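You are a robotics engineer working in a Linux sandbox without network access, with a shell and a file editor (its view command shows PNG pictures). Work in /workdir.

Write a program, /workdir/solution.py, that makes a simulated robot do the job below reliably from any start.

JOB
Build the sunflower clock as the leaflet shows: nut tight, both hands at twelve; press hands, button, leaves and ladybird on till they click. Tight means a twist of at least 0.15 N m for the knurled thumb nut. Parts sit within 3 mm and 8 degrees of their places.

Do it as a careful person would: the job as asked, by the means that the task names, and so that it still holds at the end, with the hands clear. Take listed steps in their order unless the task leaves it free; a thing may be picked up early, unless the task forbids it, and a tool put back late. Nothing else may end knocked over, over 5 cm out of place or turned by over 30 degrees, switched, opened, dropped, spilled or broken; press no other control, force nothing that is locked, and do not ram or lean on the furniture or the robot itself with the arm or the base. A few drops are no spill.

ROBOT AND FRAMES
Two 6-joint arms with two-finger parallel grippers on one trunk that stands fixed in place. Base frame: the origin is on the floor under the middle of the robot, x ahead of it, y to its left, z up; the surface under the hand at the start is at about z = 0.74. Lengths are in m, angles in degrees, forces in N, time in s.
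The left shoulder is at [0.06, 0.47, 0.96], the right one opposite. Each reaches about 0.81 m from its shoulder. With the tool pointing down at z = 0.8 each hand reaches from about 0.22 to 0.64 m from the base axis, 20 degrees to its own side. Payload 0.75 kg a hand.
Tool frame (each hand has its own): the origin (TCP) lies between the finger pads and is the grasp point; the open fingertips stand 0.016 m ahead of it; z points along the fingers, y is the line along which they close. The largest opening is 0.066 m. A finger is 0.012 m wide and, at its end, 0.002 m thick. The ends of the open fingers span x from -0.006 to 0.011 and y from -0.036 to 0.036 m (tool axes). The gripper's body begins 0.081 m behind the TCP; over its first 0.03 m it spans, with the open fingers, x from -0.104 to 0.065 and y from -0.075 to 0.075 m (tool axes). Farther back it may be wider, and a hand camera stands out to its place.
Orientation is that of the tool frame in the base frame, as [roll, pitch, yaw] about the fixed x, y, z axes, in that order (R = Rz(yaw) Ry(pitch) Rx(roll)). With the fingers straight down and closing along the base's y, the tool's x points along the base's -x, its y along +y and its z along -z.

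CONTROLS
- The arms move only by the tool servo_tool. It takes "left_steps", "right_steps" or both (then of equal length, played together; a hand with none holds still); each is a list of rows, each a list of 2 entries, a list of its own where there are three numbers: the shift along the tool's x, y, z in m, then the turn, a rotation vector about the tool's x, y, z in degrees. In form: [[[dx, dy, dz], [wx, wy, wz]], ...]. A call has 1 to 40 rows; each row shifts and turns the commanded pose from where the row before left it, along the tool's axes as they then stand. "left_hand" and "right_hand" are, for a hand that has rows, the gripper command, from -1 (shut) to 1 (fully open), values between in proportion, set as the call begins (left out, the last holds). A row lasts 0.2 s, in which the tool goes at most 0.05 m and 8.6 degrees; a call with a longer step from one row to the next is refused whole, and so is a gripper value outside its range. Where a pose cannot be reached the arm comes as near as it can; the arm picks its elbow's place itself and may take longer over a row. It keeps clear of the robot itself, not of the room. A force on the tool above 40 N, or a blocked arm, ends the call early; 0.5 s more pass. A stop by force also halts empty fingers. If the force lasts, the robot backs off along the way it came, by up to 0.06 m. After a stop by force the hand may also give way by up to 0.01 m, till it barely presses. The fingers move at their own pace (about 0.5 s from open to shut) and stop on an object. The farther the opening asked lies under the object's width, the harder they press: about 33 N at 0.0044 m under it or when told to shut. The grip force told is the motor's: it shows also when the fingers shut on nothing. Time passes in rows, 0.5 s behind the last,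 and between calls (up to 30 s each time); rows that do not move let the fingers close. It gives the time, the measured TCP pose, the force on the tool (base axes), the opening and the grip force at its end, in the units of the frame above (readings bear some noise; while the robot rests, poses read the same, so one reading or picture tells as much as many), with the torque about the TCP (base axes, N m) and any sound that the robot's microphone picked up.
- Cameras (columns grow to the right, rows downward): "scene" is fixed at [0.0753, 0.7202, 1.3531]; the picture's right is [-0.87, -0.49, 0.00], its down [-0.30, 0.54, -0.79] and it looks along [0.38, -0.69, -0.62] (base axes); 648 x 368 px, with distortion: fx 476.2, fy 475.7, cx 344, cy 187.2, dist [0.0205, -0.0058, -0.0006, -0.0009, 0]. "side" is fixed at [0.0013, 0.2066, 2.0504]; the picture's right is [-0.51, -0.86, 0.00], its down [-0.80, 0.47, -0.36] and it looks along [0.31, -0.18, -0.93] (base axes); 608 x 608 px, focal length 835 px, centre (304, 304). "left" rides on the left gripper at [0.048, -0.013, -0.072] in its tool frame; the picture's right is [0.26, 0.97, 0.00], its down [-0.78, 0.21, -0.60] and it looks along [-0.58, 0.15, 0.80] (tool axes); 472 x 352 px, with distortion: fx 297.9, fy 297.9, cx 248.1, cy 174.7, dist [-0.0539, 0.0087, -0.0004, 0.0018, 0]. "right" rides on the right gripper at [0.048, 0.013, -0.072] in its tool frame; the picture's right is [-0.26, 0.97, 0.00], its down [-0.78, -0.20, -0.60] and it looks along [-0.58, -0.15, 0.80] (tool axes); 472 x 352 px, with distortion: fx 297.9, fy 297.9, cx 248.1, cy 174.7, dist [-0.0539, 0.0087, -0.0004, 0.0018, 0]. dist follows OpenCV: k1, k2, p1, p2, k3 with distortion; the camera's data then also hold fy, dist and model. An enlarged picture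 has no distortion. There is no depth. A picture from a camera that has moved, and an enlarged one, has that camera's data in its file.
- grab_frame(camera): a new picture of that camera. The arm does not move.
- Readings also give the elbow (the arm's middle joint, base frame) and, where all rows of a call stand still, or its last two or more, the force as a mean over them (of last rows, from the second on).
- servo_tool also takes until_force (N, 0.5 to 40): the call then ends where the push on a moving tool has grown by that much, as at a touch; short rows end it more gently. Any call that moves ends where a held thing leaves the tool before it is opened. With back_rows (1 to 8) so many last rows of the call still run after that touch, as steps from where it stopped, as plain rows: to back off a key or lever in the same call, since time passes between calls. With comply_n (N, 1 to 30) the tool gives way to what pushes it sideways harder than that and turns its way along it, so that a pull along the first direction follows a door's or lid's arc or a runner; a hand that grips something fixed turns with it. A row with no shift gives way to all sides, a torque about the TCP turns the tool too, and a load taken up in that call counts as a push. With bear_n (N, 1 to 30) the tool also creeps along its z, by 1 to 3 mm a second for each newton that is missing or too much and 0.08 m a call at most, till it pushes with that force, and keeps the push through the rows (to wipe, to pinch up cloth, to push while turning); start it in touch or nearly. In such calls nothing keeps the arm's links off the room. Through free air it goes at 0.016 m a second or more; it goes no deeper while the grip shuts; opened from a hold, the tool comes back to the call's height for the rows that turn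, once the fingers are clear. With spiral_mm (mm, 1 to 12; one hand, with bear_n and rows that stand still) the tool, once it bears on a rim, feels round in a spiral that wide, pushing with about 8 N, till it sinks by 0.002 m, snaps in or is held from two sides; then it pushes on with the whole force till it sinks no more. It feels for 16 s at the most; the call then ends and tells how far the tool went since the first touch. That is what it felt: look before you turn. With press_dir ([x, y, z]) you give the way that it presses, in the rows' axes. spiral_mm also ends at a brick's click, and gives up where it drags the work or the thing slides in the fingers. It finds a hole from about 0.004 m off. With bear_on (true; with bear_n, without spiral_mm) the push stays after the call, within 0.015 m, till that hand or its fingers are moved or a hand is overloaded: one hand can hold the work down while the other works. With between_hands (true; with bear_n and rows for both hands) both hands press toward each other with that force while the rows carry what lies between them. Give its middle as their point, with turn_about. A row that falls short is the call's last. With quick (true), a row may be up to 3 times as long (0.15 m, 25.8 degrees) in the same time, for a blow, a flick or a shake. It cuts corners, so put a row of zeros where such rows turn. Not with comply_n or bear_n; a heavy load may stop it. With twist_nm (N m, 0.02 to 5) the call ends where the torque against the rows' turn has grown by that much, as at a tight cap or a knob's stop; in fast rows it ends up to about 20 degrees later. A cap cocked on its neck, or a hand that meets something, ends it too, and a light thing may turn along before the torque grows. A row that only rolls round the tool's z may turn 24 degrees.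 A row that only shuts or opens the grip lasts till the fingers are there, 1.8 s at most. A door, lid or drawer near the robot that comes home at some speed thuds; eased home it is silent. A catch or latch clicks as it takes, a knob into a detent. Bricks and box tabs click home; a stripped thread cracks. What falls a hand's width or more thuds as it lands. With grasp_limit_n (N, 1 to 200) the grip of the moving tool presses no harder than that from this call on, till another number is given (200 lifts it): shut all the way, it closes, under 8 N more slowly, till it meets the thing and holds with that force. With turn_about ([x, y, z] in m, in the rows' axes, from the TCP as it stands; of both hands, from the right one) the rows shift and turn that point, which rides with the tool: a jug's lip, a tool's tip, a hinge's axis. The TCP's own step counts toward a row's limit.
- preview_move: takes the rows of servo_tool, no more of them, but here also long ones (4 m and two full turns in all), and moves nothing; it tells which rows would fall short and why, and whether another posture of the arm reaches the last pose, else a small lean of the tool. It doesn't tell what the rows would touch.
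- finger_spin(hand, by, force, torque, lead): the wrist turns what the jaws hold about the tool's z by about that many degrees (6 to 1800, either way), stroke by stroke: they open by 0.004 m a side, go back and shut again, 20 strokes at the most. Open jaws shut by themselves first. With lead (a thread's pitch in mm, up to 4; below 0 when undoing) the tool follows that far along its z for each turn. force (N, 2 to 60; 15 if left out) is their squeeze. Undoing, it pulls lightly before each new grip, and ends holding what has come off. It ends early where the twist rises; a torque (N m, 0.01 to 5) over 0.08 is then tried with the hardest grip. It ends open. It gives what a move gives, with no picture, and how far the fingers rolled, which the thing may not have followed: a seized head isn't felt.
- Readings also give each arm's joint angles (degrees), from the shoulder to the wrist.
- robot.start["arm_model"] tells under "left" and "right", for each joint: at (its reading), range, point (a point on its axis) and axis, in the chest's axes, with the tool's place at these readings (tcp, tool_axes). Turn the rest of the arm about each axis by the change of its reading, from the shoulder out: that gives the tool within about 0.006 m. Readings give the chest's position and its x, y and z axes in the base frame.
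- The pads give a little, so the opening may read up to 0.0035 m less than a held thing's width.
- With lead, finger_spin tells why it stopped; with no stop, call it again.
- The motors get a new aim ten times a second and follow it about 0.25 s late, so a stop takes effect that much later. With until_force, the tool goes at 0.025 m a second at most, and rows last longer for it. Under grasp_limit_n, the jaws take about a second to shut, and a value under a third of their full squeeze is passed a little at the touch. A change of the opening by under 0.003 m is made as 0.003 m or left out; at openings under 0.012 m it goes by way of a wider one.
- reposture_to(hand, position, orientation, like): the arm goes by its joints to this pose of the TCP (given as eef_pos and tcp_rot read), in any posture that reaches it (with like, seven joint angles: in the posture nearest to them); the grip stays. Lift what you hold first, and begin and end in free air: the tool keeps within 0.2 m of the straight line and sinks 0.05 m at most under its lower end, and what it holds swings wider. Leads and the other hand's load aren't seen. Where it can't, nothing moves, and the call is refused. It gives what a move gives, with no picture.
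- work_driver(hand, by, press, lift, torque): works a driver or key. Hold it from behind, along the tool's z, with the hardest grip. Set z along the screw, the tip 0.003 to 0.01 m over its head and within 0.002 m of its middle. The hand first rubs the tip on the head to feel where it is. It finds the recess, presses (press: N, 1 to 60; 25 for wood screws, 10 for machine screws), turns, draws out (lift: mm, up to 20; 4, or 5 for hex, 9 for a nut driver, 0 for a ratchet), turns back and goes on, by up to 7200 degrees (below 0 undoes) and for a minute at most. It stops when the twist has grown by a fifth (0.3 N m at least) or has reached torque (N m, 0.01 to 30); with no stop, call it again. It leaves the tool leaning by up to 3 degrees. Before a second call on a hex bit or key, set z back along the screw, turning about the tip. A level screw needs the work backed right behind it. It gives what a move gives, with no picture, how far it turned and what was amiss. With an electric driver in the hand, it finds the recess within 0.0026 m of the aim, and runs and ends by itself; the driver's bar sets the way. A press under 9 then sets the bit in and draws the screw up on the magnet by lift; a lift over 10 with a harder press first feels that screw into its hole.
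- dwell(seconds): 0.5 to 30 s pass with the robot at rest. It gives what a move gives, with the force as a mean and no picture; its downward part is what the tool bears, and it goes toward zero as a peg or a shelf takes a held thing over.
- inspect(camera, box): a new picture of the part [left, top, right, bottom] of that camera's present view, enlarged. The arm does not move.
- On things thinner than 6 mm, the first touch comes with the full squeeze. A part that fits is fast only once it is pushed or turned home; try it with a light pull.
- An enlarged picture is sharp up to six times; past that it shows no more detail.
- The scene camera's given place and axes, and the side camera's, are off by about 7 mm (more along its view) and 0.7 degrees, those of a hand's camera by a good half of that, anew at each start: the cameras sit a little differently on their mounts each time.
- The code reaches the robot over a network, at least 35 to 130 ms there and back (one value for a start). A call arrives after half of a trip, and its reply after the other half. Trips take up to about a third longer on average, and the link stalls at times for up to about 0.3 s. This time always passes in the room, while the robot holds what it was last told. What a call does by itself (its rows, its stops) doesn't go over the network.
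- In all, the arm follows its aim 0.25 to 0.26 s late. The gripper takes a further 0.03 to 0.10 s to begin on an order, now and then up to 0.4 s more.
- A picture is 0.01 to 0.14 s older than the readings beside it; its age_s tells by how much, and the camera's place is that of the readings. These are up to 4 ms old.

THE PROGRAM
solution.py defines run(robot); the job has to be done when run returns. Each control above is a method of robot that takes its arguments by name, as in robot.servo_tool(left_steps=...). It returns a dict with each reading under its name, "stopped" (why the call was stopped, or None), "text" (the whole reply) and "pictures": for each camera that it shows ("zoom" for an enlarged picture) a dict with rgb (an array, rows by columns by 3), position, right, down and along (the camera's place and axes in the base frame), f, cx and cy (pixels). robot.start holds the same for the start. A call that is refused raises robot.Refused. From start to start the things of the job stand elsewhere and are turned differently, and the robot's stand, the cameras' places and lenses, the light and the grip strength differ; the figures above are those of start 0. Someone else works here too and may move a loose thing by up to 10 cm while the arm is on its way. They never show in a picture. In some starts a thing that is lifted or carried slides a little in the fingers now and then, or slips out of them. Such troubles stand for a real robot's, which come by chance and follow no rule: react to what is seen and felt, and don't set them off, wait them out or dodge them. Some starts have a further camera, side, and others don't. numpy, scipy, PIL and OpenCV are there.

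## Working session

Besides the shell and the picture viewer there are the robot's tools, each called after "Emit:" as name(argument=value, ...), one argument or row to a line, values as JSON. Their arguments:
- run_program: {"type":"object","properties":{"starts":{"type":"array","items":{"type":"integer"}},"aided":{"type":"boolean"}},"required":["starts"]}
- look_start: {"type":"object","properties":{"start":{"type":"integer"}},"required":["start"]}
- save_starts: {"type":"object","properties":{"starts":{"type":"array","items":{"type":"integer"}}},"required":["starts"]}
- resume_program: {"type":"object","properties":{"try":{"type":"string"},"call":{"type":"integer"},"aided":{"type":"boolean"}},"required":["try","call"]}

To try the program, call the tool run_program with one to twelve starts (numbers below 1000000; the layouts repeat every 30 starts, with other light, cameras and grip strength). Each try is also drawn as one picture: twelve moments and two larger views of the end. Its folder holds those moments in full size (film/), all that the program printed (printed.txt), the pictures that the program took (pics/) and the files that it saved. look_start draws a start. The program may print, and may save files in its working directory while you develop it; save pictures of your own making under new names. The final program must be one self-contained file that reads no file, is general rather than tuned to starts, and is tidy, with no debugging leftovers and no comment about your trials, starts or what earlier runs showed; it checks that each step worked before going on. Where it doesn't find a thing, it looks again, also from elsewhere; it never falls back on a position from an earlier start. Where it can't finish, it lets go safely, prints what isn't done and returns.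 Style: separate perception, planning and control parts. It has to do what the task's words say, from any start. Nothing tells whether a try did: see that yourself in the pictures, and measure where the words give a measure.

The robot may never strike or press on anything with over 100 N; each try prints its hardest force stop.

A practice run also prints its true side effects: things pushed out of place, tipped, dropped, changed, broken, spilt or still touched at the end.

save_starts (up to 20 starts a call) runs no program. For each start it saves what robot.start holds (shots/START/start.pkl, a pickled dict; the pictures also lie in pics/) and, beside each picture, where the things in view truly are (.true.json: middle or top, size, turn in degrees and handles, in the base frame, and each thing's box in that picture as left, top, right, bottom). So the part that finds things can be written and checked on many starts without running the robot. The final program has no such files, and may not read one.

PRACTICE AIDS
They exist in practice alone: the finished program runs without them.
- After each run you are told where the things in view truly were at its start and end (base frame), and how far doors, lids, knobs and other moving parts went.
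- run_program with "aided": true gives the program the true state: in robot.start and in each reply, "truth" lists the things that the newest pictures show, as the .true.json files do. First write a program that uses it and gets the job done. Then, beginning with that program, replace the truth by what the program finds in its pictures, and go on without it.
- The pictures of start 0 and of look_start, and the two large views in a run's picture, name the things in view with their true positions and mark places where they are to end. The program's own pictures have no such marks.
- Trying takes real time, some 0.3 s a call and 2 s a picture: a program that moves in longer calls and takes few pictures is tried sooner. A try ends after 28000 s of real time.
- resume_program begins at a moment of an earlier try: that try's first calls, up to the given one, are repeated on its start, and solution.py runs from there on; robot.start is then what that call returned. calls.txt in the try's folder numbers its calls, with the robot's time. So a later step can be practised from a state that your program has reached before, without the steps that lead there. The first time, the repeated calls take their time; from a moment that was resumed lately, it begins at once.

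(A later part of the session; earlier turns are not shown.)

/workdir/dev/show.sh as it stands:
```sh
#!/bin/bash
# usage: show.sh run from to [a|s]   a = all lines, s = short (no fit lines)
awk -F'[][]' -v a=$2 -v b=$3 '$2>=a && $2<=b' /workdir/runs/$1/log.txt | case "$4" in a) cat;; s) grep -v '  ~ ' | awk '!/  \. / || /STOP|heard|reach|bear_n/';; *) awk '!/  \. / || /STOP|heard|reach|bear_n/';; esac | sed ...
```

```bash
cd /workdir; W=200 dev/show.sh 032_start5 720 1315 | grep -v settled | head -150
```

```text
[720] ~ sight_thumb 0.73 tries 1
[723] ~ sight_thumb 0.67 tries 1
[724] . servo_ r 2 t 753.50 F [-0.8, 1.2, 0.2] M [-0.04, 0.04, -0.01] gap 0.00 STOP stopped in row 2 (right hand): the held thing left the tool; the commanded pose is now the measured one stopped in r
[724] hold [0. -0. -0. 0. 0. 0.] gap 0.0
[724] !! setback step the thumb nut has slipped out
[725] truth stalk [326.91 4.95 740.] -168.00 tilt 0 mine [327.92 4.57 739.98] -167.40
[725] truth thumb nut [90.82 57.32 0.] -175.0 tilt 0 age 0 mine [3.98 -0.09 18.23] -106.4 179.6
[725] >> let_go left
[727] >> let_go right
[729] >> survey
[894] found stal 0.85/2 thum 0.89/1 hour 0.99/2 minu 0.99/1 butt 0.94/1 leav 0.87/3 lady 1.00/3 offsets [1.4 0.4 -0.1 -2.7 -1.1 -1.] [-0.6 0. 0.1 0.7 0.2 -3.7]
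[894] >> step thumb nut
[894] >> place_stalk thumb nut
[894] >> take thumb nut right tilt 0 cost 1.7
[899] ~ sight_thumb 0.75 tries 1
[902] ~ sight_thumb 0.63 tries 1
[907] ~ sight_thumb 0.75 tries 1
[910] ~ sight_thumb 0.62 tries 1
[913] ~ sight_held_thumb 0.70 tries 1
[913] hold [0.2 -0.1 0.6 -0.3 0.9 0.3] gap 25.2
[918] ~ sight_held_thumb 0.69 tries 1
[918] hold [0.3 -0. 0.7 -0.1 0.6 0.3] gap 25.2
[920] ~ sight_stalk 0.79 tries 1
[920] >> post_lookout left thumb nut 
[925] ~ sight_stalk 0.81 tries 1
[929] ~ watch_thumb+stalk 0.73 0.82 0.60 0.83 tries 6
[929] at [-1.5 0.7 52.2 0.6 -0.2 0.] h 108.2 corr [0.4 -0.2 -0.3 -0. -0.2 0.] [-1. 0.5 -0.1 -0.1 0. -0.1]
[929] >> aim 
[937] ~ watch_thumb+stalk 0.69 0.83 0.64 0.82 tries 1
[937] at [1.1 -0.7 44.4 0.4 -0.4 0.] h 100.4 corr [0.3 -0.1 -0.2 0. -0.3 0.] [-0.7 0.4 0.1 -0.1 -0. -0.1]
[942] ~ watch_thumb+stalk 0.72 0.79 0.69 0.82 tries 1
[942] at [-1.8 -0.6 31. 0.7 0.8 0.] h 87.0 corr [0.6 -0.2 0.1 -0. -0.5 0.] [-0.6 0.3 0. -0.1 -0. -0.1]
[942] gate 94 end
[942] >> aim 
[950] ~ watch_thumb+stalk 0.66 0.79 0.65 0.83 tries 1
[950] at [1.5 0.5 26.4 0.9 0.1 -0.] h 82.4 corr [1.1 -0.2 0. -0. -0.2 -0.] [-0.9 0.4 -0.2 -0.1 0.1 -0.1]
[956] ~ watch_thumb+stalk 0.64 0.78 0.65 0.83 tries 1
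[956] at [0.6 0.4 25.6 0.9 0.1 -0.] h 81.6 corr [1. -0.2 -0.3 -0.1 -0.3 -0.] [-1. 0.5 -0.1 -0.1 0.2 -0.1]
[961] ~ watch_thumb+stalk 0.70 0.76 0.68 0.82 tries 1
[961] at [-1.3 1.1 13.6 1.6 1.8 0.] h 69.6 corr [1.1 0.1 -0.2 -0.1 -0.2 0.] [-0.7 0.7 -0.4 -0.2 0.1 -0.2]
[961] gate 78 end
[961] >> aim 
[971] ~ watch_thumb+stalk 0.74 0.80 0.71 0.87 tries 2
[971] at [0.4 0.2 5. 0.4 -0.1 0.] h 61.0 corr [0.3 -0.5 4.5 0.1 0.1 -0.1] [0.6 0.5 3.8 0.1 0.1 -0.1]
[988] ~ watch_thumb+stalk 0.76 0.78 0.68 0.86 tries 2
[988] at [0.4 0.2 5.2 -0.1 0.3 0.] h 61.2 corr [0.3 -0.7 11.1 0.2 0.4 -0.1] [2.2 0.4 8.7 0.2 0.6 -0.1]
[995] ~ watch_thumb+stalk 0.77 0.79 0.65 0.75 tries 3
[995] at [0.4 0.1 5.3 -0. 0.3 0.] h 61.3 corr [0.2 -0.7 18.4 0.3 0.6 -0.] [4.6 0.4 13.4 0.3 1.1 -0.1]
[1001] ~ watch_thumb+stalk 0.68 0.78 0.52 0.58 tries 3
[1001] at [0.6 0.2 5.3 0.3 -0. -0.] h 61.3 corr [-0.4 -1. 25.5 0.3 0.7 -0.2] [7.4 0.8 16.7 0.5 1.7 -0.1]
[1006] ? FAILED watch_thumb+stalk 0.65 0.76 0.35 0.27 tries 3
[1006] ? FAILED watch_thumb+stalk 0.65 0.15 tries 3
[1006] ? FAILED watch_thumb+stalk 0.62 0.22 tries 3
[1008] ? FAILED sight_stalk 0.22 tries 3
[1010] ? FAILED sight_stalk 0.13 tries 3
[1014] ? FAILED watch_thumb+stalk 0.41 0.22 0.62 0.20 tries 7
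[1014] ? FAILED watch_thumb+stalk 0.67 0.16 tries 7
[1014] ? FAILED watch_thumb+stalk 0.57 0.20 tries 7
[1016] ? FAILED sight_stalk 0.20 tries 3
[1018] ? FAILED sight_stalk 0.15 tries 3
[1018] at [1.4 -0.8 15.7 0.3 -2.4 0.] h 71.7 corr [-0.9 -1.2 25.5 0.3 0.7 -0.2] [7.4 0.8 16.7 0.5 1.7 -0.1]
[1018] !! setback aim the thumb nut is lost from sight
[1018] gate 64 end
[1019] truth stalk [328.91 6.95 774.] -168.00 tilt 2 mine [327.37 4.45 740.] -168.28
[1019] truth thumb nut [1.09 0.74 62.] -105.0 tilt 2 age 0 mine [4.92 -0.23 17.45] 74.1 179.0
[1019] >> let_go left
[1021] >> let_go right
[1023] . servo_ r 16 t 1066.00 F [-0.7, -1.0, 3.7] M [0.09, -0.09, 0.06] gap 4.00 STOP stopped in row 16 (right hand): the force on the tool passed its limit at 40 N (the readings are from after the s
[1023] >> set_down thumb nut right tilt 1 cost 1.7
[1024] . servo_ r 4 t 1067.60 F [-0.6, -0.1, 3.7] M [-0.08, 0.05, 0.02] gap 4.00 STOP stopped in row 4 (right hand): the force on the tool passed its limit at 43 N (the readings are from after the sto
[1028] >> survey
[1285] found stal 0.75/1 thum 0.00/1821 hour 0.90/0 minu 0.98/1 butt 0.89/1 leav 0.85/3 lady 1.00/2 offsets [1.4 0.4 -0.1 -2.7 -1.1 -1.] [-0.6 0. 0.1 0.7 0.2 -3.7]
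[1285] >> step thumb nut
[1285] >> place_stalk thumb nut
[1285] >> take stalk left tilt 0 cost 2.7
[1290] ~ sight_stalk 0.61 tries 2
[1293] ~ sight_stalk 0.51 tries 2
[1297] ? FAILED sight_stalk 0.42 tries 3
[1299] ? FAILED sight_stalk 0.40 tries 3
[1302] ? FAILED sight_stalk 0.36 tries 3
[1302] >> set_down stalk left tilt 0 cost 2.7
[1307] ~ sight_stalk 0.52 tries 2
[1307] !! setback step the thumb nut is not to be seen
[1308] truth stalk [322.89 -4.83 740.] -167.00 tilt 0 mine [322.93 -6.49 740.] -167.67
[1308] truth thumb nut [-0.07 0.19 61.] -128.0 tilt 0 age 0 mine [0. 0. -1000.] 0.0 0.0
[1308] >> let_go left
[1310] >> let_go right
[1315] truth stalk [322.89 -4.83 740.] -167.00 tilt 0 mine [322.93 -6.49 740.] -167.67
[1315] truth large petal ring [-0.29 -0.79 22.] -3.0 tilt 0 age 0 mine [0. 0. 22.] -0.0 0.0
[1315] truth numbered petal ring [-0.29 -0.79 33.] -3.0 tilt 0 age 0 mine [-0.36 -0.36 32.99] -0.7 0.0
[1315] truth seed disc [-0.07 0.19 44.] 147.0 tilt 0 age 0 mine [0.3 0.18 44.22] -86.6 0.1
[1315] truth thumb nut [-0.07 0.19 61.] -128.0 tilt 0 age 0 mine [0. 0. -1000.] 0.0 0.0
```

```bash
cd /workdir; cat src/10_kit.py; W=220 dev/show.sh 032_start5 956 975 a
```

```text
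# =============================================================================
# The kit and the gripper (sizes in mm)
# =============================================================================

def turned(points, degrees):
    return np.asarray(points, float) @ turn(UP * degrees * DEG)[:2, :2].T


def arc(radius, start, end, count):
    angles = np.linspace(start, end, count)
    return radius * np.c_[np.cos(angles), np.sin(angles)]


def mirrored(half):
    """A petal or leaf along x from its upper edge, which starts at the tip."""
    return [(u, -v) for u, v in half[:0:-1]] + half


def house(half_width, eaves, ridge, top, bottom):
    return [(-half_width, bottom), (half_width, bottom), (half_width, eaves),
            (ridge, top), (-ridge, top), (-half_width, eaves)]


def petal_ring(petal, phase):
    outline = np.vstack([turned(petal, phase + 30 * k) for k in range(12)])
    return [Prism(outline, [house(14.7, 5.3, 5.3, 15.7, -12.7)], 0, 10.55)]


def washer(radius, hole, thickness):
    return [Prism(circle(radius), [circle(hole, 24)], 0, thickness)]


def knurled_washer():
    teeth = circle(1, 48) * np.tile([13.4, 12.5], 24)[:, None]
    return [Prism(teeth, [circle(4.65, 24)], 0, 9.75)]


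def clock_hand(length, hole):
    neck = np.arcsin(4.4 / 8.9)
    arrow = [(4.4, length - 16.9), (7.4, length - 15), (0, length), (-7.4, length - 15), (-4.4, length - 16.9)]
    return [Prism([*arrow, *arc(8.9, np.pi / 2 + neck, 2.5 * np.pi - neck, 32)], [circle(hole, 24)], 0, 8.95)]


def leaf_pair():
    leaf = mirrored([(69.1, 0), (61.5, 5.75), (54, 10), (45, 13.8), (34, 15.8), (23, 14), (15.5, 10.4), (8.5, 4.55)])
    return washer(10.35, 3.66, 11.75) + [Prism(turned(leaf, angle), [], 0.15, 11.75) for angle in (10, 190)]


SHAFT_TIP, BOSS_TOP, PEG_TIP = 94.4, 43, 30.8


def stalk_shape():
    neck = np.arcsin(15 / 46.8)
    plate = [(-15, -160), (15, -160), *arc(46.8, neck - np.pi / 2, 1.5 * np.pi - neck, 64)]
    shaft = [[(3.85, 41.3), (3.85, 64)], [(2.67, 64), (2.67, 77.8)], [(1.93, 77.8), (1.93, 88.2)],
             [(1.3, 88.2), (1.3, 92.9), (0.8, SHAFT_TIP)]]
    return ([Prism(plate, [], 0, 21.5), Prism(house(14, 5, 5.8, 14.07, -12), [], 21.5, 41.3)]
            + [Lathe(profile) for profile in shaft]
            + [Lathe([(2.93, 21.5), (2.93, 28.8), (1.44, PEG_TIP)], (0, y)) for y in (-112, -144)])


@dataclass(frozen=True)
class Pinch:
    """Where the fingertips take a part: their middle, the bearing of the tool's x axis, and the part's width there."""
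    x: float
    y: float
    z: float
    bearing: float
    width: float
    cost: float = 0.0


@dataclass(eq=False)
class Kind:
    """A part of the kit. Its frame has its origin at the foot of its hole and, once built in, the stalk's axes."""
    name: str
    colours: tuple
    solids: list
    period: int             # the turn in degrees after which it looks the same; 0 if it is round
    pinches: list
    seat: tuple = ()        # where its origin ends on the stalk
    gates: tuple = ()       # on its way down: the height of each tip or shoulder that may catch it
    clicks: bool = False
    lookalikes: tuple = ()  # other poses in which its outline is nearly the same
    thread: float = 0.0     # how far above its seat it stays until it is screwed down

    def skin(self):
        """Points spread over its upper side."""
        hull = np.vstack([solid.hull_points() for solid in self.solids])
        spacing = max(2 * MM, np.ptp(hull[:, :2], axis=0).max() / 40)
        axes = [np.arange(low + spacing / 2, high, spacing) for low, high in zip(hull.min(0)[:2], hull.max(0)[:2])]
        heights = np.arange(0.5 * MM, 0.05, 0.5 * MM)
        grid = np.stack(np.meshgrid(*axes, heights), -1).reshape(-1, len(heights), 3)
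        filled = np.any([s.contains(grid) & (heights > s.bottom) & (heights < s.top) for s in self.solids], axis=0)
        return np.c_[grid[:, 0, :2], (filled * heights).max(1) + 0.7 * MM][filled.any(1)]

    def rim(self):
        """Its skin, and points all along its upper edges."""
        edges = [solid.edges(np.array([0.3, 0, 1.0]), 3 * MM)[0] for solid in self.solids]
        return np.vstack([self.skin[::2], *edges])

    @property
    def rest(self):
        return self.seat[2] + self.thread

    @property
    def tip(self):
        """The height of its post."""
        return PEG_TIP if self.seat[1] else SHAFT_TIP

    @property
    def bite(self):
        """How far below a gate it has to be, to be surely past it."""
        return 3 if BOSS_TOP in self.gates else 1.5

    def seat_pose(self):
        return pose_of(np.array(self.seat) * MM)

    def misturn(self, yaw):
        """How far that turn is from the nearest one that looks like none."""
        return wrap(yaw, self.period * DEG) if self.period else 0.0


def rim_pinches(width):
    return [Pinch(0, 0, 3, bearing, width) for bearing in range(0, 360, 15)]


def hub_pinches(axis, width, blind=0.0):
    """Across a hub with arms along the axis; blind is the cost of having the first arm right under the camera."""
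    return [Pinch(0, 0, 3, bearing + skew, width, cost + abs(skew) / 8)
            for bearing, cost in ((axis, blind), (axis + 180, 0)) for skew in (0, -20, 20)]


def petal_pinches(phase, radius, width):
    """Across each pair of neighbouring petals, where their outer edges run parallel."""
    return [Pinch(*turned((radius, 0), bearing), 1.5, bearing, width) for bearing in range(phase, 360, 30)]


PETAL_TURNS = tuple(flat_pose(0, 0, 0, angle * DEG) for angle in range(30, 360, 30))

STALK = Kind('stalk', ('green',), stalk_shape(), 360,
             [Pinch(0, y, 5, bearing, 30, -y / 40) for y in (-72, -90, -108, -128, -150) for bearing in (90, 270)]
             + [Pinch(0, -3, 25, bearing, 28, 3) for bearing in (90, 270)]
             + [Pinch(0, 1, 25, bearing, 26, 3) for bearing in (0, 180)])
RING = Kind('large petal ring', ('orange',),
            petal_ring(mirrored([(81.9, 0), (72.8, 7.4), (60.7, 11.7), (49.3, 12.4), (38.4, 9.6)]), 15),
            360, petal_pinches(0, 66, 53), (0, 0, 22), (BOSS_TOP,), lookalikes=PETAL_TURNS)
DIAL = Kind('numbered petal ring', ('yellow',),
            petal_ring(mirrored([(73.9, 0), (65.75, 7.5), (54.8, 11.65), (46, 12.3)])[:-1], 0),
            360, petal_pinches(15, 60.5, 50), (0, 0, 33), (BOSS_TOP,), lookalikes=PETAL_TURNS)
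DISC = Kind('seed disc', ('brown',), washer(27.9, 4.68, 11.6), 0, rim_pinches(56), (0, 0, 44), (SHAFT_TIP, 77.8, 64))
NUT = Kind('thumb nut', ('ochre', 'white', 'yellow'), knurled_washer(), 0, rim_pinches(26), (0, 0, 56),
           (SHAFT_TIP, 77.8, 64), thread=5)
HOUR = Kind('hour hand', ('red',), clock_hand(40.9, 2.9), 360,
            hub_pinches(90, 18, 1.5) + [Pinch(0, 16, 3, bearing, 50, 15) for bearing in (0, 180)], (0, 0, 69),
            (SHAFT_TIP, 88.2, 77.8), clicks=True, lookalikes=(flat_pose(0, 32 * MM, 0, np.pi),))
MINUTE = Kind('minute hand', ('blue',), clock_hand(63.9, 2.31), 360, hub_pinches(90, 18, 1.5), (0, 0, 79),
              (SHAFT_TIP, 88.2), clicks=True, lookalikes=(flat_pose(0, 55 * MM, 0, np.pi),))
BUTTON = Kind('button', ('ochre', 'yellow'), [Lathe([(7.53, 0), (7.53, 8.9), (5.88, 11.65), (2.8, 13.5), (0.2, 13.85)])],
              0, rim_pinches(15), (0, 0, 89), (SHAFT_TIP,), clicks=True)
LEAVES = Kind('leaves', ('green',), leaf_pair(), 180, hub_pinches(10, 21), (0, -112, 22), (PEG_TIP,), clicks=True)
LADYBIRD = Kind('ladybird', ('red',), [Lathe([(11.6, 0), (11.6, 9.3), (10.15, 13.4), (6.7, 16.5), (0.2, 17.6)])],
                0, rim_pinches(23), (0, -144, 22), (PEG_TIP,), clicks=True)
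STEPS = (RING, DIAL, DISC, NUT, HOUR, MINUTE, BUTTON, LEAVES, LADYBIRD)
KIT = (STALK, *STEPS)
STEM_END = Pinch(0, -152, 6, 270, 30)

FULL_OPENING = 66 * MM
FINGERTIPS = np.array([4.0, 0.0, 15.0]) * MM


def box_corners(xs, ys, zs):
    return list(itertools.product(xs, ys, zs))


def finger_shape(side):
    """The blade of the finger on that side of the tool's y, with the inner face of its tip at y = 0."""
    return Block(box_corners((-0.8, 9.1), (-0.1 * side, 1.55 * side), (14,)),
                 box_corners((-14.2, 16.8), (3.5 * side, 17.9 * side), (-24,)))


def finger_root(side):
    return Block([], box_corners((-14.2, 16.8), (3.5 * side, 17.9 * side), (-24,))
                 + box_corners((-28, 27), (5 * side, 24 * side), (-62,)))


PALM = Block([], box_corners((-104, 30), (-75, 75), (-81, -130)))
CAMERA_HOUSING = Block([], box_corners((34, 66), (-28, 28), (-68, -110)))
[956] ~ watch_thumb+stalk 0.64 0.78 0.65 0.83 tries 1
[956] at [0.6 0.4 25.6 0.9 0.1 -0.] h 81.6 corr [1. -0.2 -0.3 -0.1 -0.3 -0.] [-1. 0.5 -0.1 -0.1 0.2 -0.1]
[957] . servo_ r 8 t 982.70 F [-2.9, -4.4, 1.2] M [0.05, -0.11, 0.0] gap 25.20 
[961] ~ watch_thumb+stalk 0.70 0.76 0.68 0.82 tries 1
[961] at [-1.3 1.1 13.6 1.6 1.8 0.] h 69.6 corr [1.1 0.1 -0.2 -0.1 -0.2 0.] [-0.7 0.7 -0.4 -0.2 0.1 -0.2]
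[961] gate 78 end
[961] >> aim 
[962] . servo_ r 3 t 986.60 F [3.8, 7.8, -2.7] M [-0.12, 0.05, -0.02] gap 25.20 
[963] . servo_ r 3 t 987.80 F [3.3, 6.8, -4.3] M [-0.16, 0.03, 0.01] gap 25.20 
[964] . servo_ r 1 t 988.60 F [2.3, 4.9, -3.8] M [-0.07, -0.09, 0.01] gap 25.20 
[965] . servo_ r 1 t 989.40 F [1.9, 3.0, -4.3] M [0.05, -0.07, -0.01] gap 25.20 
[966] . servo_ r 1 t 990.20 F [2.8, 4.6, -2.5] M [-0.13, 0.09, -0.02] gap 25.20 
[967] . servo_ r 1 t 991.00 F [2.4, 3.9, -2.2] M [0.02, -0.07, -0.02] gap 25.20 
[967] settled [0. 0.5 -1.2] 0.4
[971] ~ watch_thumb+stalk 0.74 0.80 0.71 0.87 tries 2
[971] at [0.4 0.2 5. 0.4 -0.1 0.] h 61.0 corr [0.3 -0.5 4.5 0.1 0.1 -0.1] [0.6 0.5 3.8 0.1 0.1 -0.1]
[972] . servo_ r 7 t 996.30 F [4.3, 7.4, -3.1] M [-0.12, 0.03, 0.0] gap 25.20 
[973] . servo_ r 8 t 998.50 F [-1.4, -2.1, -0.1] M [-0.15, -0.01, 0.03] gap 25.20 
[974] . servo_ r 1 t 999.30 F [-3.0, -5.2, -0.5] M [0.08, -0.02, -0.02] gap 25.20 
[975] . servo_ r 8 t 1001.50 F [0.9, 1.1, -4.2] M [0.05, -0.01, 0.0] gap 25.20 
```

```bash
cd /workdir; W=220 dev/show.sh 032_start5 714 726 a; W=220 dev/show.sh 032_start5 895 913 a; echo; W=200 dev/show.sh 032_start5 330 350 a
```

```text
[714] ~ sight_thumb 0.77 tries 1
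[715] . servo_ r 6 t 745.80 F [0.7, -0.3, 1.5] M [-0.08, 0.05, -0.03] gap 43.90 
[715] settled [0.7 0.6 0.5] 0.2
[717] ~ sight_thumb 0.65 tries 1
[718] . servo_ r 2 t 748.00 F [-1.4, -3.5, 1.9] M [-0.11, 0.01, 0.01] gap 43.90 
[718] settled [-0.1 -0.6 0.2] 0.2
[720] ~ sight_thumb 0.73 tries 1
[721] . servo_ r 2 {'right_hand': -1.0, 'grasp_limit_n': 200} t 750.50 F [-2.6, -3.6, 3.9] [-1.49, -2.95, 2.51] M [-0.09, 0.05, -0.03] gap 25.20 
[723] ~ sight_thumb 0.67 tries 1
[724] . servo_ r 2 t 753.50 F [-0.8, 1.2, 0.2] M [-0.04, 0.04, -0.01] gap 0.00 STOP stopped in row 2 (right hand): the held thing left the tool; the commanded pose is now the measured one stopped in row 2 (right hand): t
[724] hold [0. -0. -0. 0. 0. 0.] gap 0.0
[724] !! setback step the thumb nut has slipped out
[725] truth stalk [326.91 4.95 740.] -168.00 tilt 0 mine [327.92 4.57 739.98] -167.40
[725] truth thumb nut [90.82 57.32 0.] -175.0 tilt 0 age 0 mine [3.98 -0.09 18.23] -106.4 179.6
[725] >> let_go left
[726] . servo_ l 2 {'left_hand': 1.0} t 754.60 F [-0.4, 0.1, 0.8] [0.13, 0.13, 0.5] M [-0.02, 0.08, 0.0] gap 66.00 
[895] . repost r 0 {'hand': 'right', 'position': [0.30035518063764677, -0.4994008731357243, 1.0563980484907254], 'orientation': [-178.56014557277297, -8.138585910826416, 176.66474478474737], 'like': [-5.514667875904271, 
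[896] . servo_ r 40 t 915.60 F [1.4, 0.3, 1.2] M [-0.08, 0.09, 0.01] gap 66.00 
[897] . servo_ r 2 {'right_hand': 0.33} t 916.90 F [0.2, -0.7, 1.2] [0.04, 0.2, 1.16] M [-0.06, 0.02, 0.02] gap 43.90 
[899] ~ sight_thumb 0.75 tries 1
[900] . servo_ r 6 t 919.90 F [-0.7, 0.3, 1.7] M [-0.04, 0.07, -0.02] gap 43.90 
[900] settled [0.4 -1.3 -1.5] 0.3
[902] ~ sight_thumb 0.63 tries 1
[903] . servo_ r 2 t 922.10 F [-0.6, -3.2, 2.1] M [-0.14, 0.04, 0.04] gap 43.90 
[904] . servo_ r 1 t 922.90 F [0.2, 0.8, -1.3] M [0.12, -0.01, -0.03] gap 43.90 
[905] . servo_ r 1 t 923.70 F [-0.4, -0.8, -0.5] M [0.13, -0.06, 0.03] gap 43.90 
[905] settled [-0.2 -0.6 -0.2] 0.5
[907] ~ sight_thumb 0.75 tries 1
[908] . servo_ r 2 {'right_hand': -1.0, 'grasp_limit_n': 200} t 926.20 F [0.3, -1.3, -0.6] [0.05, 0.0, 0.16] M [0.12, -0.02, -0.05] gap 25.20 
[910] ~ sight_thumb 0.62 tries 1
[911] . servo_ r 2 t 928.40 F [0.7, 0.5, -4.1] M [0.07, -0.01, 0.01] gap 25.20 
[913] ~ sight_held_thumb 0.70 tries 1
[913] hold [0.2 -0.1 0.6 -0.3 0.9 0.3] gap 25.2

[333] ~ watch_large+stalk 0.95 0.70 0.82 0.67 tries 3
[333] on post [-0.1 -0.6 22.1] yaw -0.0 tilt 0.3
[334] truth stalk [328.86 8.4 740.] -166.00 tilt 0 mine [329.95 5.96 740.03] -166.45
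[334] truth large petal ring [-0.52 -1.52 22.] 0.0 tilt 0 age 0 mine [-0.14 -0.61 22.07] -0.0 0.3
[334] >> step numbered petal ring
[334] >> place_stalk numbered petal ring
[334] >> take numbered petal ring right tilt 0 cost 2.1
[335] . repost l 0 {'hand': 'left', 'position': [0.2690073438297657, -0.007487862595894179, 0.8278829249837782], 'orientation': [-179.66130540883938, -2.078075383009043, -161.9100760030975], 'like': [
[336] . servo_ l 23 t 340.90 F [3.5, 0.2, 1.5] M [-0.03, -0.12, 0.02] gap 61.30 
[337] . repost r 0 {'hand': 'right', 'position': [0.3345198306006735, -0.192273244229434, 0.835281237671023], 'orientation': [-179.31522380616173, 20.662555417209695, -91.98821521163819], 'like': [37.
[338] . servo_ r 40 t 350.30 F [-0.2, 0.5, 2.9] M [-0.06, 0.1, 0.01] gap 65.50 
[339] . servo_ r 2 {'right_hand': 0.85} t 351.60 F [-1.5, -2.5, 1.0] [-1.32, -0.81, 1.4] M [-0.02, -0.05, -0.01] gap 60.40 
[341] ~ sight_numbered 0.91 tries 1
[344] . servo_ r 6 t 356.10 F [-2.0, -1.5, 1.4] M [0.0, -0.04, -0.03] gap 60.40 
[344] settled [-0.2 -1.6 -2.3] 0.2
[346] ? FAILED sight_numbered 0.04 tries 3
[348] ? FAILED sight_numbered 0.04 tries 3
[348] !! setback take the numbered petal ring is lost from sight
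[349] truth stalk [328.86 8.4 740.] -166.00 tilt 0 mine [329.95 5.96 740.03] -166.45
[349] >> let_go left
[350] . servo_ l 2 {'left_hand': 1.0} t 360.10 F [-0.6, -0.1, -0.4] [0.77, -0.14, -0.58] M [0.04, 0.0, 0.0] gap 66.00 
```

```bash
cd /workdir; W=200 dev/show.sh 032_start16 425 447 a; echo; W=200 dev/show.sh 032_start21 360 380 a; echo;  W=200 dev/show.sh 032_start18 225 272 ; echo;  W=200 dev/show.sh 032_start20 235 292
```

```text
[426] ~ watch_numbered+stalk 0.80 0.71 0.78 0.60 tries 6
[426] at [-0.5 0.4 -0.1 -1.1 -0.2 0.] h 32.9 corr [0.3 -0.1 -0.3 0.1 0.5 0.2] [0.5 -0.7 -1. 0.2 0.2 -0.]
[426] >> release
[427] . servo_ r 2 {'right_hand': 0.76} t 438.50 F [1.2, 2.1, 3.4] [1.46, 1.58, 3.03] M [-0.08, 0.06, -0.03] gap 58.10 
[428] . servo_ r 3 t 439.70 F [-0.4, -0.9, -2.9] M [0.1, -0.12, 0.03] gap 58.10 
[432] ~ watch_numbered+stalk 0.94 0.77 0.71 0.57 tries 4
[432] on post [-0.1 -0.3 32.6] yaw -1.9 tilt 0.2
[433] truth stalk [318.89 9.17 740.] -167.00 tilt 0 mine [310.37 13.34 740.] -166.64
[433] truth numbered petal ring [-0.07 0.19 33.] -2.0 tilt 0 age 0 mine [-0.06 -0.25 32.55] -1.9 0.2
[433] >> step seed disc
[433] >> place_stalk seed disc
[433] >> take seed disc left tilt 0 cost 1.5
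[434] . repost r 0 {'hand': 'right', 'position': [0.3470203340582507, -0.035400412257299674, 0.8310120955081954], 'orientation': [-178.06593362948027, 0.13411765039925896, -67.22149724739639], 'like':
[435] . servo_ r 22 t 449.50 F [3.5, 0.2, 1.2] M [-0.03, -0.11, -0.01] gap 58.10 
[436] . repost l 0 {'hand': 'left', 'position': [0.2748556664864228, 0.20499301712243087, 0.8464323877907318], 'orientation': [179.88587439010482, 23.783245392266018, 109.1241347753064], 'like': [45.1
[437] . servo_ l 19 t 454.60 F [0.6, -0.3, 1.8] M [-0.02, 0.09, 0.0] gap 65.50 
[438] . servo_ l 2 {'left_hand': 1.0} t 455.60 F [0.7, -0.8, 1.7] [1.06, -0.63, 2.03] M [0.03, 0.13, 0.03] gap 65.50 
[440] ~ sight_seed 0.84 tries 1
[441] . servo_ l 6 t 458.40 F [0.0, -0.1, 2.0] M [0.08, 0.09, -0.04] gap 65.50 
[441] settled [-0.5 1.1 0.8] 0.2
[443] ? FAILED sight_seed 0.01 tries 3
[445] ? FAILED sight_seed 0.05 tries 3
[445] !! setback take the seed disc is lost from sight
[446] truth stalk [318.89 9.17 740.] -167.00 tilt 0 mine [310.37 13.34 740.] -166.64
[446] >> let_go left
[447] . servo_ l 2 {'left_hand': 1.0} t 461.90 F [0.8, -0.1, 1.4] [0.8, 0.05, 1.61] M [0.07, 0.1, -0.02] gap 65.50 

[360] . servo_ r 2 {'right_hand': 0.76} t 367.10 F [-1.1, 0.3, 1.4] [0.07, -0.04, 2.38] M [-0.05, 0.02, 0.02] gap 58.50 
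[361] . servo_ r 3 t 368.20 F [0.9, 0.5, -2.8] M [0.12, -0.1, -0.02] gap 58.50 
[365] ~ watch_numbered+stalk 0.95 0.80 0.77 0.60 tries 4
[365] on post [-0.2 -0.2 32.7] yaw -0.2 tilt 0.1
[366] truth stalk [308.89 -4.83 740.] -167.00 tilt 0 mine [309.22 -8.01 740.01] -167.45
[366] truth numbered petal ring [-0.07 0.19 33.] -1.0 tilt 0 age 0 mine [-0.21 -0.22 32.69] -0.2 0.1
[366] >> step seed disc
[366] >> place_stalk seed disc
[366] >> take seed disc left tilt 0 cost 1.5
[367] . repost r 0 {'hand': 'right', 'position': [0.3355293955154283, -0.05332782252422236, 0.8339331099169548], 'orientation': [-179.72974234566095, 3.206349167161794, -64.06417020264183], 'like': [5
[368] . servo_ r 21 t 377.40 F [3.4, -0.4, 0.2] M [-0.03, -0.15, 0.04] gap 58.50 
[369] . repost l 0 {'hand': 'left', 'position': [0.26583527289956416, 0.19274800709864717, 0.8368846188739595], 'orientation': [179.82442349643605, 19.94182988686172, 101.8031682365524], 'like': [47.7
[370] . servo_ l 18 t 382.40 F [0.6, -0.7, 2.1] M [0.0, 0.09, 0.0] gap 66.00 
[371] . servo_ l 2 {'left_hand': 1.0} t 383.30 F [-0.1, -0.9, 2.0] [0.27, -0.29, 1.77] M [0.05, 0.1, 0.01] gap 66.00 
[373] ~ sight_seed 0.88 tries 1
[374] . servo_ l 6 t 386.40 F [0.3, 0.0, 1.2] M [-0.02, -0.05, 0.01] gap 66.00 
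[374] settled [-0.9 -0.4 0.2] 0.4
[376] ? FAILED sight_seed 0.04 tries 3
[378] ? FAILED sight_seed 0.06 tries 3
[378] !! setback take the seed disc is lost from sight
[379] truth stalk [308.89 -4.83 740.] -167.00 tilt 0 mine [309.22 -8.01 740.01] -167.45
[379] >> let_go left
[380] . servo_ l 2 {'left_hand': 1.0} t 389.80 F [-0.8, 0.4, 1.6] [-0.24, 0.15, 1.22] M [-0.08, -0.02, -0.02] gap 66.00 

[225] settled [-0.5 0.1 -0.1] 0.6
[227] ~ sight_stalk 0.92 tries 1
[230] ~ sight_stalk 0.65 tries 1
[233] ~ sight_held_stalk 0.75 tries 1
[233] hold [0. 1.1 -0.3 0.4 -0.5 -0.1] gap 28.3
[237] ~ sight_held_stalk 0.75 tries 1
[237] hold [-0.6 2.9 -1.4 0.2 0.1 -0.] gap 28.3
[237] >> set_down stalk left tilt 0 cost 1.8
[242] ~ sight_stalk 0.91 tries 1
[242] >> take large petal ring left tilt 0 cost 0.0
[247] ~ sight_large 0.96 tries 1
[250] settled [0.2 0.1 -0.9] 0.2
[252] ~ sight_large 0.94 tries 1
[253] settled [0.1 -0.6 -0.6] 0.1
[255] ~ sight_large 0.95 tries 1
[258] ~ sight_large 0.68 tries 1
[261] ~ sight_held_large 0.88 tries 1
[261] hold [-1. -0.8 1.1 0.7 -0.3 -0.1] gap 51.8
[265] ~ sight_held_large 0.88 tries 1
[265] hold [-1. -0.7 1.1 0.8 -0.3 -0.1] gap 51.8
[267] ? FAILED sight_stalk 0.10 tries 3
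[269] ? FAILED sight_stalk 0.05 tries 3
[269] !! setback step the stalk is not where it was
[270] truth stalk [385. 32.78 740.] -177.00 tilt 0 mine [298.67 11.84 740.] -172.29
[270] truth large petal ring [89.86 14.09 112.] 5.0 tilt 1 age 0 mine [-62.86 0.53 14.38] -62.5 179.3
[270] >> let_go left
[271] >> set_down large petal ring left tilt 0 cost 0.0

[235] ~ sight_seed 0.83 tries 1
[235] >> take stalk left tilt 0 cost 2.2
[240] ~ sight_stalk 0.92 tries 1
[241] settled [-1.6 -0.4 -0.2] 0.4
[243] ~ sight_stalk 0.90 tries 1
[244] settled [0.1 0.5 -0.1] 0.1
[246] ~ sight_stalk 0.86 tries 1
[249] ~ sight_stalk 0.64 tries 1
[252] ~ sight_held_stalk 0.71 tries 1
[252] hold [-0.2 2.2 -0.9 0.5 -0.5 -0.2] gap 28.3
[256] ~ sight_held_stalk 0.75 tries 1
[256] hold [-0.5 3.1 -1.4 0.4 -0.2 -0.2] gap 28.3
[256] >> set_down stalk left tilt 0 cost 2.2
[261] ~ sight_stalk 0.91 tries 1
[261] >> take large petal ring left tilt 0 cost 0.0
[266] ~ sight_large 0.93 tries 1
[269] settled [-0.1 -1.1 1.4] 0.2
[271] ~ sight_large 0.94 tries 1
[273] settled [-0. -0.4 0.1] 0.3
[275] ~ sight_large 0.94 tries 1
[278] ~ sight_large 0.73 tries 1
[281] ~ sight_held_large 0.88 tries 1
[281] hold [0.2 -1.9 1.1 0.2 0.2 -0.1] gap 51.7
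[285] ~ sight_held_large 0.86 tries 1
[285] hold [0.1 -1.8 1.1 0.2 0.2 0.] gap 51.7
[287] ? FAILED sight_stalk 0.15 tries 3
[289] ? FAILED sight_stalk 0.15 tries 3
[289] !! setback step the stalk is not where it was
[290] truth stalk [346.89 62.17 740.] -167.00 tilt 0 mine [349.61 2.08 740.] -167.17
[290] truth large petal ring [6.38 59.25 113.] 1.0 tilt 0 age 0 mine [-62.35 0.23 17.63] -153.6 179.6
[290] >> let_go left
[291] >> set_down large petal ring left tilt 0 cost 0.0
```

```bash
cd /workdir; W=330 dev/show.sh 032_start24 318 332 a; echo; W=200 dev/show.sh 032_start23 236 252; echo;  W=250 dev/show.sh 032_start23 650 672 a; echo;  W=330 dev/show.sh 032_start23 822 836 a
```

```text
[319] ~ sight_numbered 0.91 tries 1
[320] . servo_ r 2 {'right_hand': -1.0, 'grasp_limit_n': 14} t 345.90 F [1.7, 2.3, 0.3] [-0.32, -0.09, 1.03] M [-0.15, 0.04, -0.06] gap 48.80 
[322] ~ sight_numbered 0.78 tries 1
[323] . servo_ r 2 t 348.20 F [0.2, 0.3, -3.5] M [0.06, -0.08, 0.04] gap 48.80 
[325] ~ sight_held_numbered 0.83 tries 1
[325] hold [0.2 -0.3 -0. -0.3 -0.4 -0.1] gap 48.8
[326] . repost r 0 {'hand': 'right', 'position': [0.5723974449415469, -0.12395474821964272, 0.7984500164027813], 'orientation': [179.59652644933422, 23.257704250274383, 167.34815643625728], 'like': [39.731564839812094, 55.9837120347548, 0.0, 52.782680143472454, -21.272842284647528, 58.08166500019271, 61.49766901161199]} t 350.30
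[327] . servo_ r 34 t 354.10 F [1.1, 0.3, -0.2] M [0.03, -0.02, 0.0] gap 12.00 STOP stopped in row 6 (right hand): the held thing left the tool; the commanded pose is now the measured one stopped in row 6 (right hand): the held thing left the tool; the commanded pose is now the measured one
[327] !! setback step a move has ended early
[328] truth stalk [348.89 2.17 740.] -167.00 tilt 0 mine [347.02 5.26 740.] -167.04
[328] truth numbered petal ring [-207.9 184.67 0.] -159.0 tilt 0 age 0 mine [-50.33 -0.11 41.25] 48.1 158.3
[328] >> let_go left
[329] . servo_ l 2 {'left_hand': 1.0} t 355.50 F [-1.0, 0.4, -1.2] [-0.58, 0.12, -0.33] M [-0.03, -0.1, -0.05] gap 65.60 
[330] . servo_ l 1 t 356.40 F [1.5, -0.3, 0.7] M [0.0, 0.11, 0.0] gap 65.60 
[330] >> let_go right
[331] . servo_ r 2 {'right_hand': -0.33} t 357.60 F [2.6, 2.8, 0.0] [2.88, 2.57, 0.34] M [-0.08, 0.06, 0.02] gap 22.00 
[332] . servo_ r 3 t 358.80 F [-0.1, 0.3, -2.6] M [0.11, -0.05, 0.02] gap 22.00 
[332] >> survey

[236] settled [0.2 0.4 1.] 0.3
[238] ~ sight_stalk 0.84 tries 1
[241] ~ sight_stalk 0.70 tries 1
[244] ? FAILED sight_held_stalk 0.35 tries 3
[246] ~ sight_held_stalk 0.56 tries 3
[246] hold [3.6 -2.8 -16.8 2.7 1. -1.4] gap 0.0
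[247] . repost l 0 {'hand': 'left', 'position': [0.4379379317942219, 0.15669377743351548, 0.8030439809119212], 'orientation': [-178.56288963061868, -2.0002316218978518, 21.457580796446475], 'like': [4
[248] hold [3.6 -2.8 -16.8 2.7 1. -1.4] gap 0.0
[248] !! setback place_stalk the stalk has slipped out
[249] truth stalk [361.87 129.54 740.] 112.00 tilt 0 mine [311.15 11.96 759.55] -171.71
[249] >> let_go left
[251] >> let_go right

[651] ~ sight_thumb 0.73 tries 1
[652] . servo_ r 3 t 727.90 F [0.3, 0.1, 1.9] M [-0.1, 0.06, 0.05] gap 42.90 
[652] settled [-0.6 -0.5 -0.2] 0.2
[654] ~ sight_thumb 0.73 tries 1
[655] . servo_ r 2 {'right_hand': -1.0, 'grasp_limit_n': 200} t 730.40 F [1.3, -0.1, 3.8] [0.86, 0.13, 1.71] M [-0.01, 0.06, 0.0] gap 25.10 
[657] ~ sight_thumb 0.52 tries 2
[658] . servo_ r 2 t 732.80 F [3.6, 3.4, -2.9] M [0.07, -0.07, 0.02] gap 26.20 
[660] ? FAILED sight_held_thumb 0.11 tries 3
[662] ? FAILED sight_held_thumb 0.14 tries 3
[662] hold [0. 0. 0. 0. 0. 0.] gap 0.0
[662] !! setback step the thumb nut has slid
[663] truth stalk [304.89 11.17 740.] -167.00 tilt 0 mine [314.55 10.81 740.] -167.23
[663] truth thumb nut [-68.11 141.11 0.] -37.0 tilt 0 age 0 mine [4.22 -0.22 18.21] 168.4 179.4
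[663] >> let_go left
[664] . servo_ l 2 {'left_hand': 1.0} t 736.60 F [-0.1, -0.6, -0.3] [1.21, -0.16, -0.16] M [-0.03, 0.08, -0.04] gap 64.20 STOP stopped in row 1 (right hand): the held thing left the tool; the commanded pose is now the measured one stopped in row 1 (r
[665] . servo_ l 1 t 737.40 F [-0.5, -0.7, -1.8] M [0.04, -0.07, -0.01] gap 64.20 
[665] >> let_go right
[666] . servo_ r 2 {'right_hand': -0.7} t 738.70 F [-1.8, -0.9, 0.9] [-1.29, -1.13, 0.03] M [0.06, -0.04, 0.01] gap 9.90 
[667] . servo_ r 3 t 739.90 F [0.4, 0.7, -2.7] M [0.08, -0.04, -0.01] gap 9.90 
[667] >> survey
[668] . servo_ l 2 {'left_hand': 1.0} t 740.90 F [0.9, -0.5, -1.2] [0.07, -0.02, -1.69] M [0.01, -0.06, 0.0] gap 64.20 
[669] . repost r 0 {'hand': 'right', 'position': [0.4015852473112928, -0.11819283760627516, 0.8856298920001116], 'orientation': [179.0218924275246, 2.8455444941280383, -6.586237887602131], 'like': [45.15941016025837, 33.19185167000182, 0.0, 74.952032
[670] . servo_ r 28 t 748.00 F [3.6, -0.6, 1.2] M [0.01, -0.12, 0.01] gap 9.90 
[671] . servo_ r 2 {'right_hand': 1.0} t 749.30 F [2.9, -1.0, 1.3] [3.41, -0.09, 0.66] M [-0.06, -0.09, -0.01] gap 66.10 
[672] . servo_ l 9 t 751.70 F [-3.9, 2.1, -2.8] M [-0.05, -0.15, -0.02] gap 64.20 

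[823] ~ sight_thumb 0.73 tries 1
[824] . servo_ r 2 {'right_hand': -1.0, 'grasp_limit_n': 200} t 897.10 F [-2.2, -3.7, -0.5] [-1.83, -1.8, 0.0] M [0.02, -0.04, 0.01] gap 25.80 
[826] ? FAILED sight_thumb 0.47 tries 3
[827] . servo_ r 2 t 899.50 F [0.7, 0.4, -2.8] M [0.09, -0.06, 0.0] gap 25.80 
[829] ~ sight_held_thumb 0.70 tries 1
[829] hold [-0.3 -0.1 0.1 -0.2 0.8 0.1] gap 25.8
[830] . repost r 0 {'hand': 'right', 'position': [0.4080491380560484, -0.11402526760662421, 0.8035632571583642], 'orientation': [179.9732618415802, 2.8341896066457064, 7.065716090766351], 'like': [44.93241723666921, 41.161445412148105, 0.0, 77.4509704203912, 1.8868061046561182, 63.62397873143826, -143.02438015460703]} t 901.70 F
[831] . servo_ r 21 t 905.20 F [1.4, 1.2, 0.3] M [-0.09, 0.09, 0.01] gap 0.00 STOP stopped in row 10 (right hand): the held thing left the tool; the commanded pose is now the measured one stopped in row 10 (right hand): the held thing left the tool; the commanded pose is now the measured one
[831] !! setback step a move has ended early
[832] truth stalk [304.89 11.17 740.] -167.00 tilt 0 mine [314.48 10.73 740.] -167.32
[832] truth thumb nut [-55.38 94.04 0.] -65.0 tilt 0 age 0 mine [3.9 -0.02 17.89] 87.5 179.6
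[832] >> let_go left
[833] . servo_ l 2 {'left_hand': 1.0} t 906.40 F [-0.7, -0.2, 0.1] [-0.16, 0.06, 0.18] M [0.0, 0.03, -0.01] gap 64.20 
[834] . servo_ l 1 t 907.30 F [2.0, 1.1, 0.1] M [0.06, -0.05, 0.0] gap 64.20 
[834] >> let_go right
[835] . servo_ r 2 {'right_hand': -0.7} t 908.50 F [1.9, 3.0, 0.7] [2.13, 2.79, 0.14] M [-0.07, 0.03, -0.02] gap 9.90 
[836] . servo_ r 2 t 909.60 F [1.5, 0.7, -3.0] M [0.06, -0.05, 0.04] gap 9.90 
[836] >> survey
```

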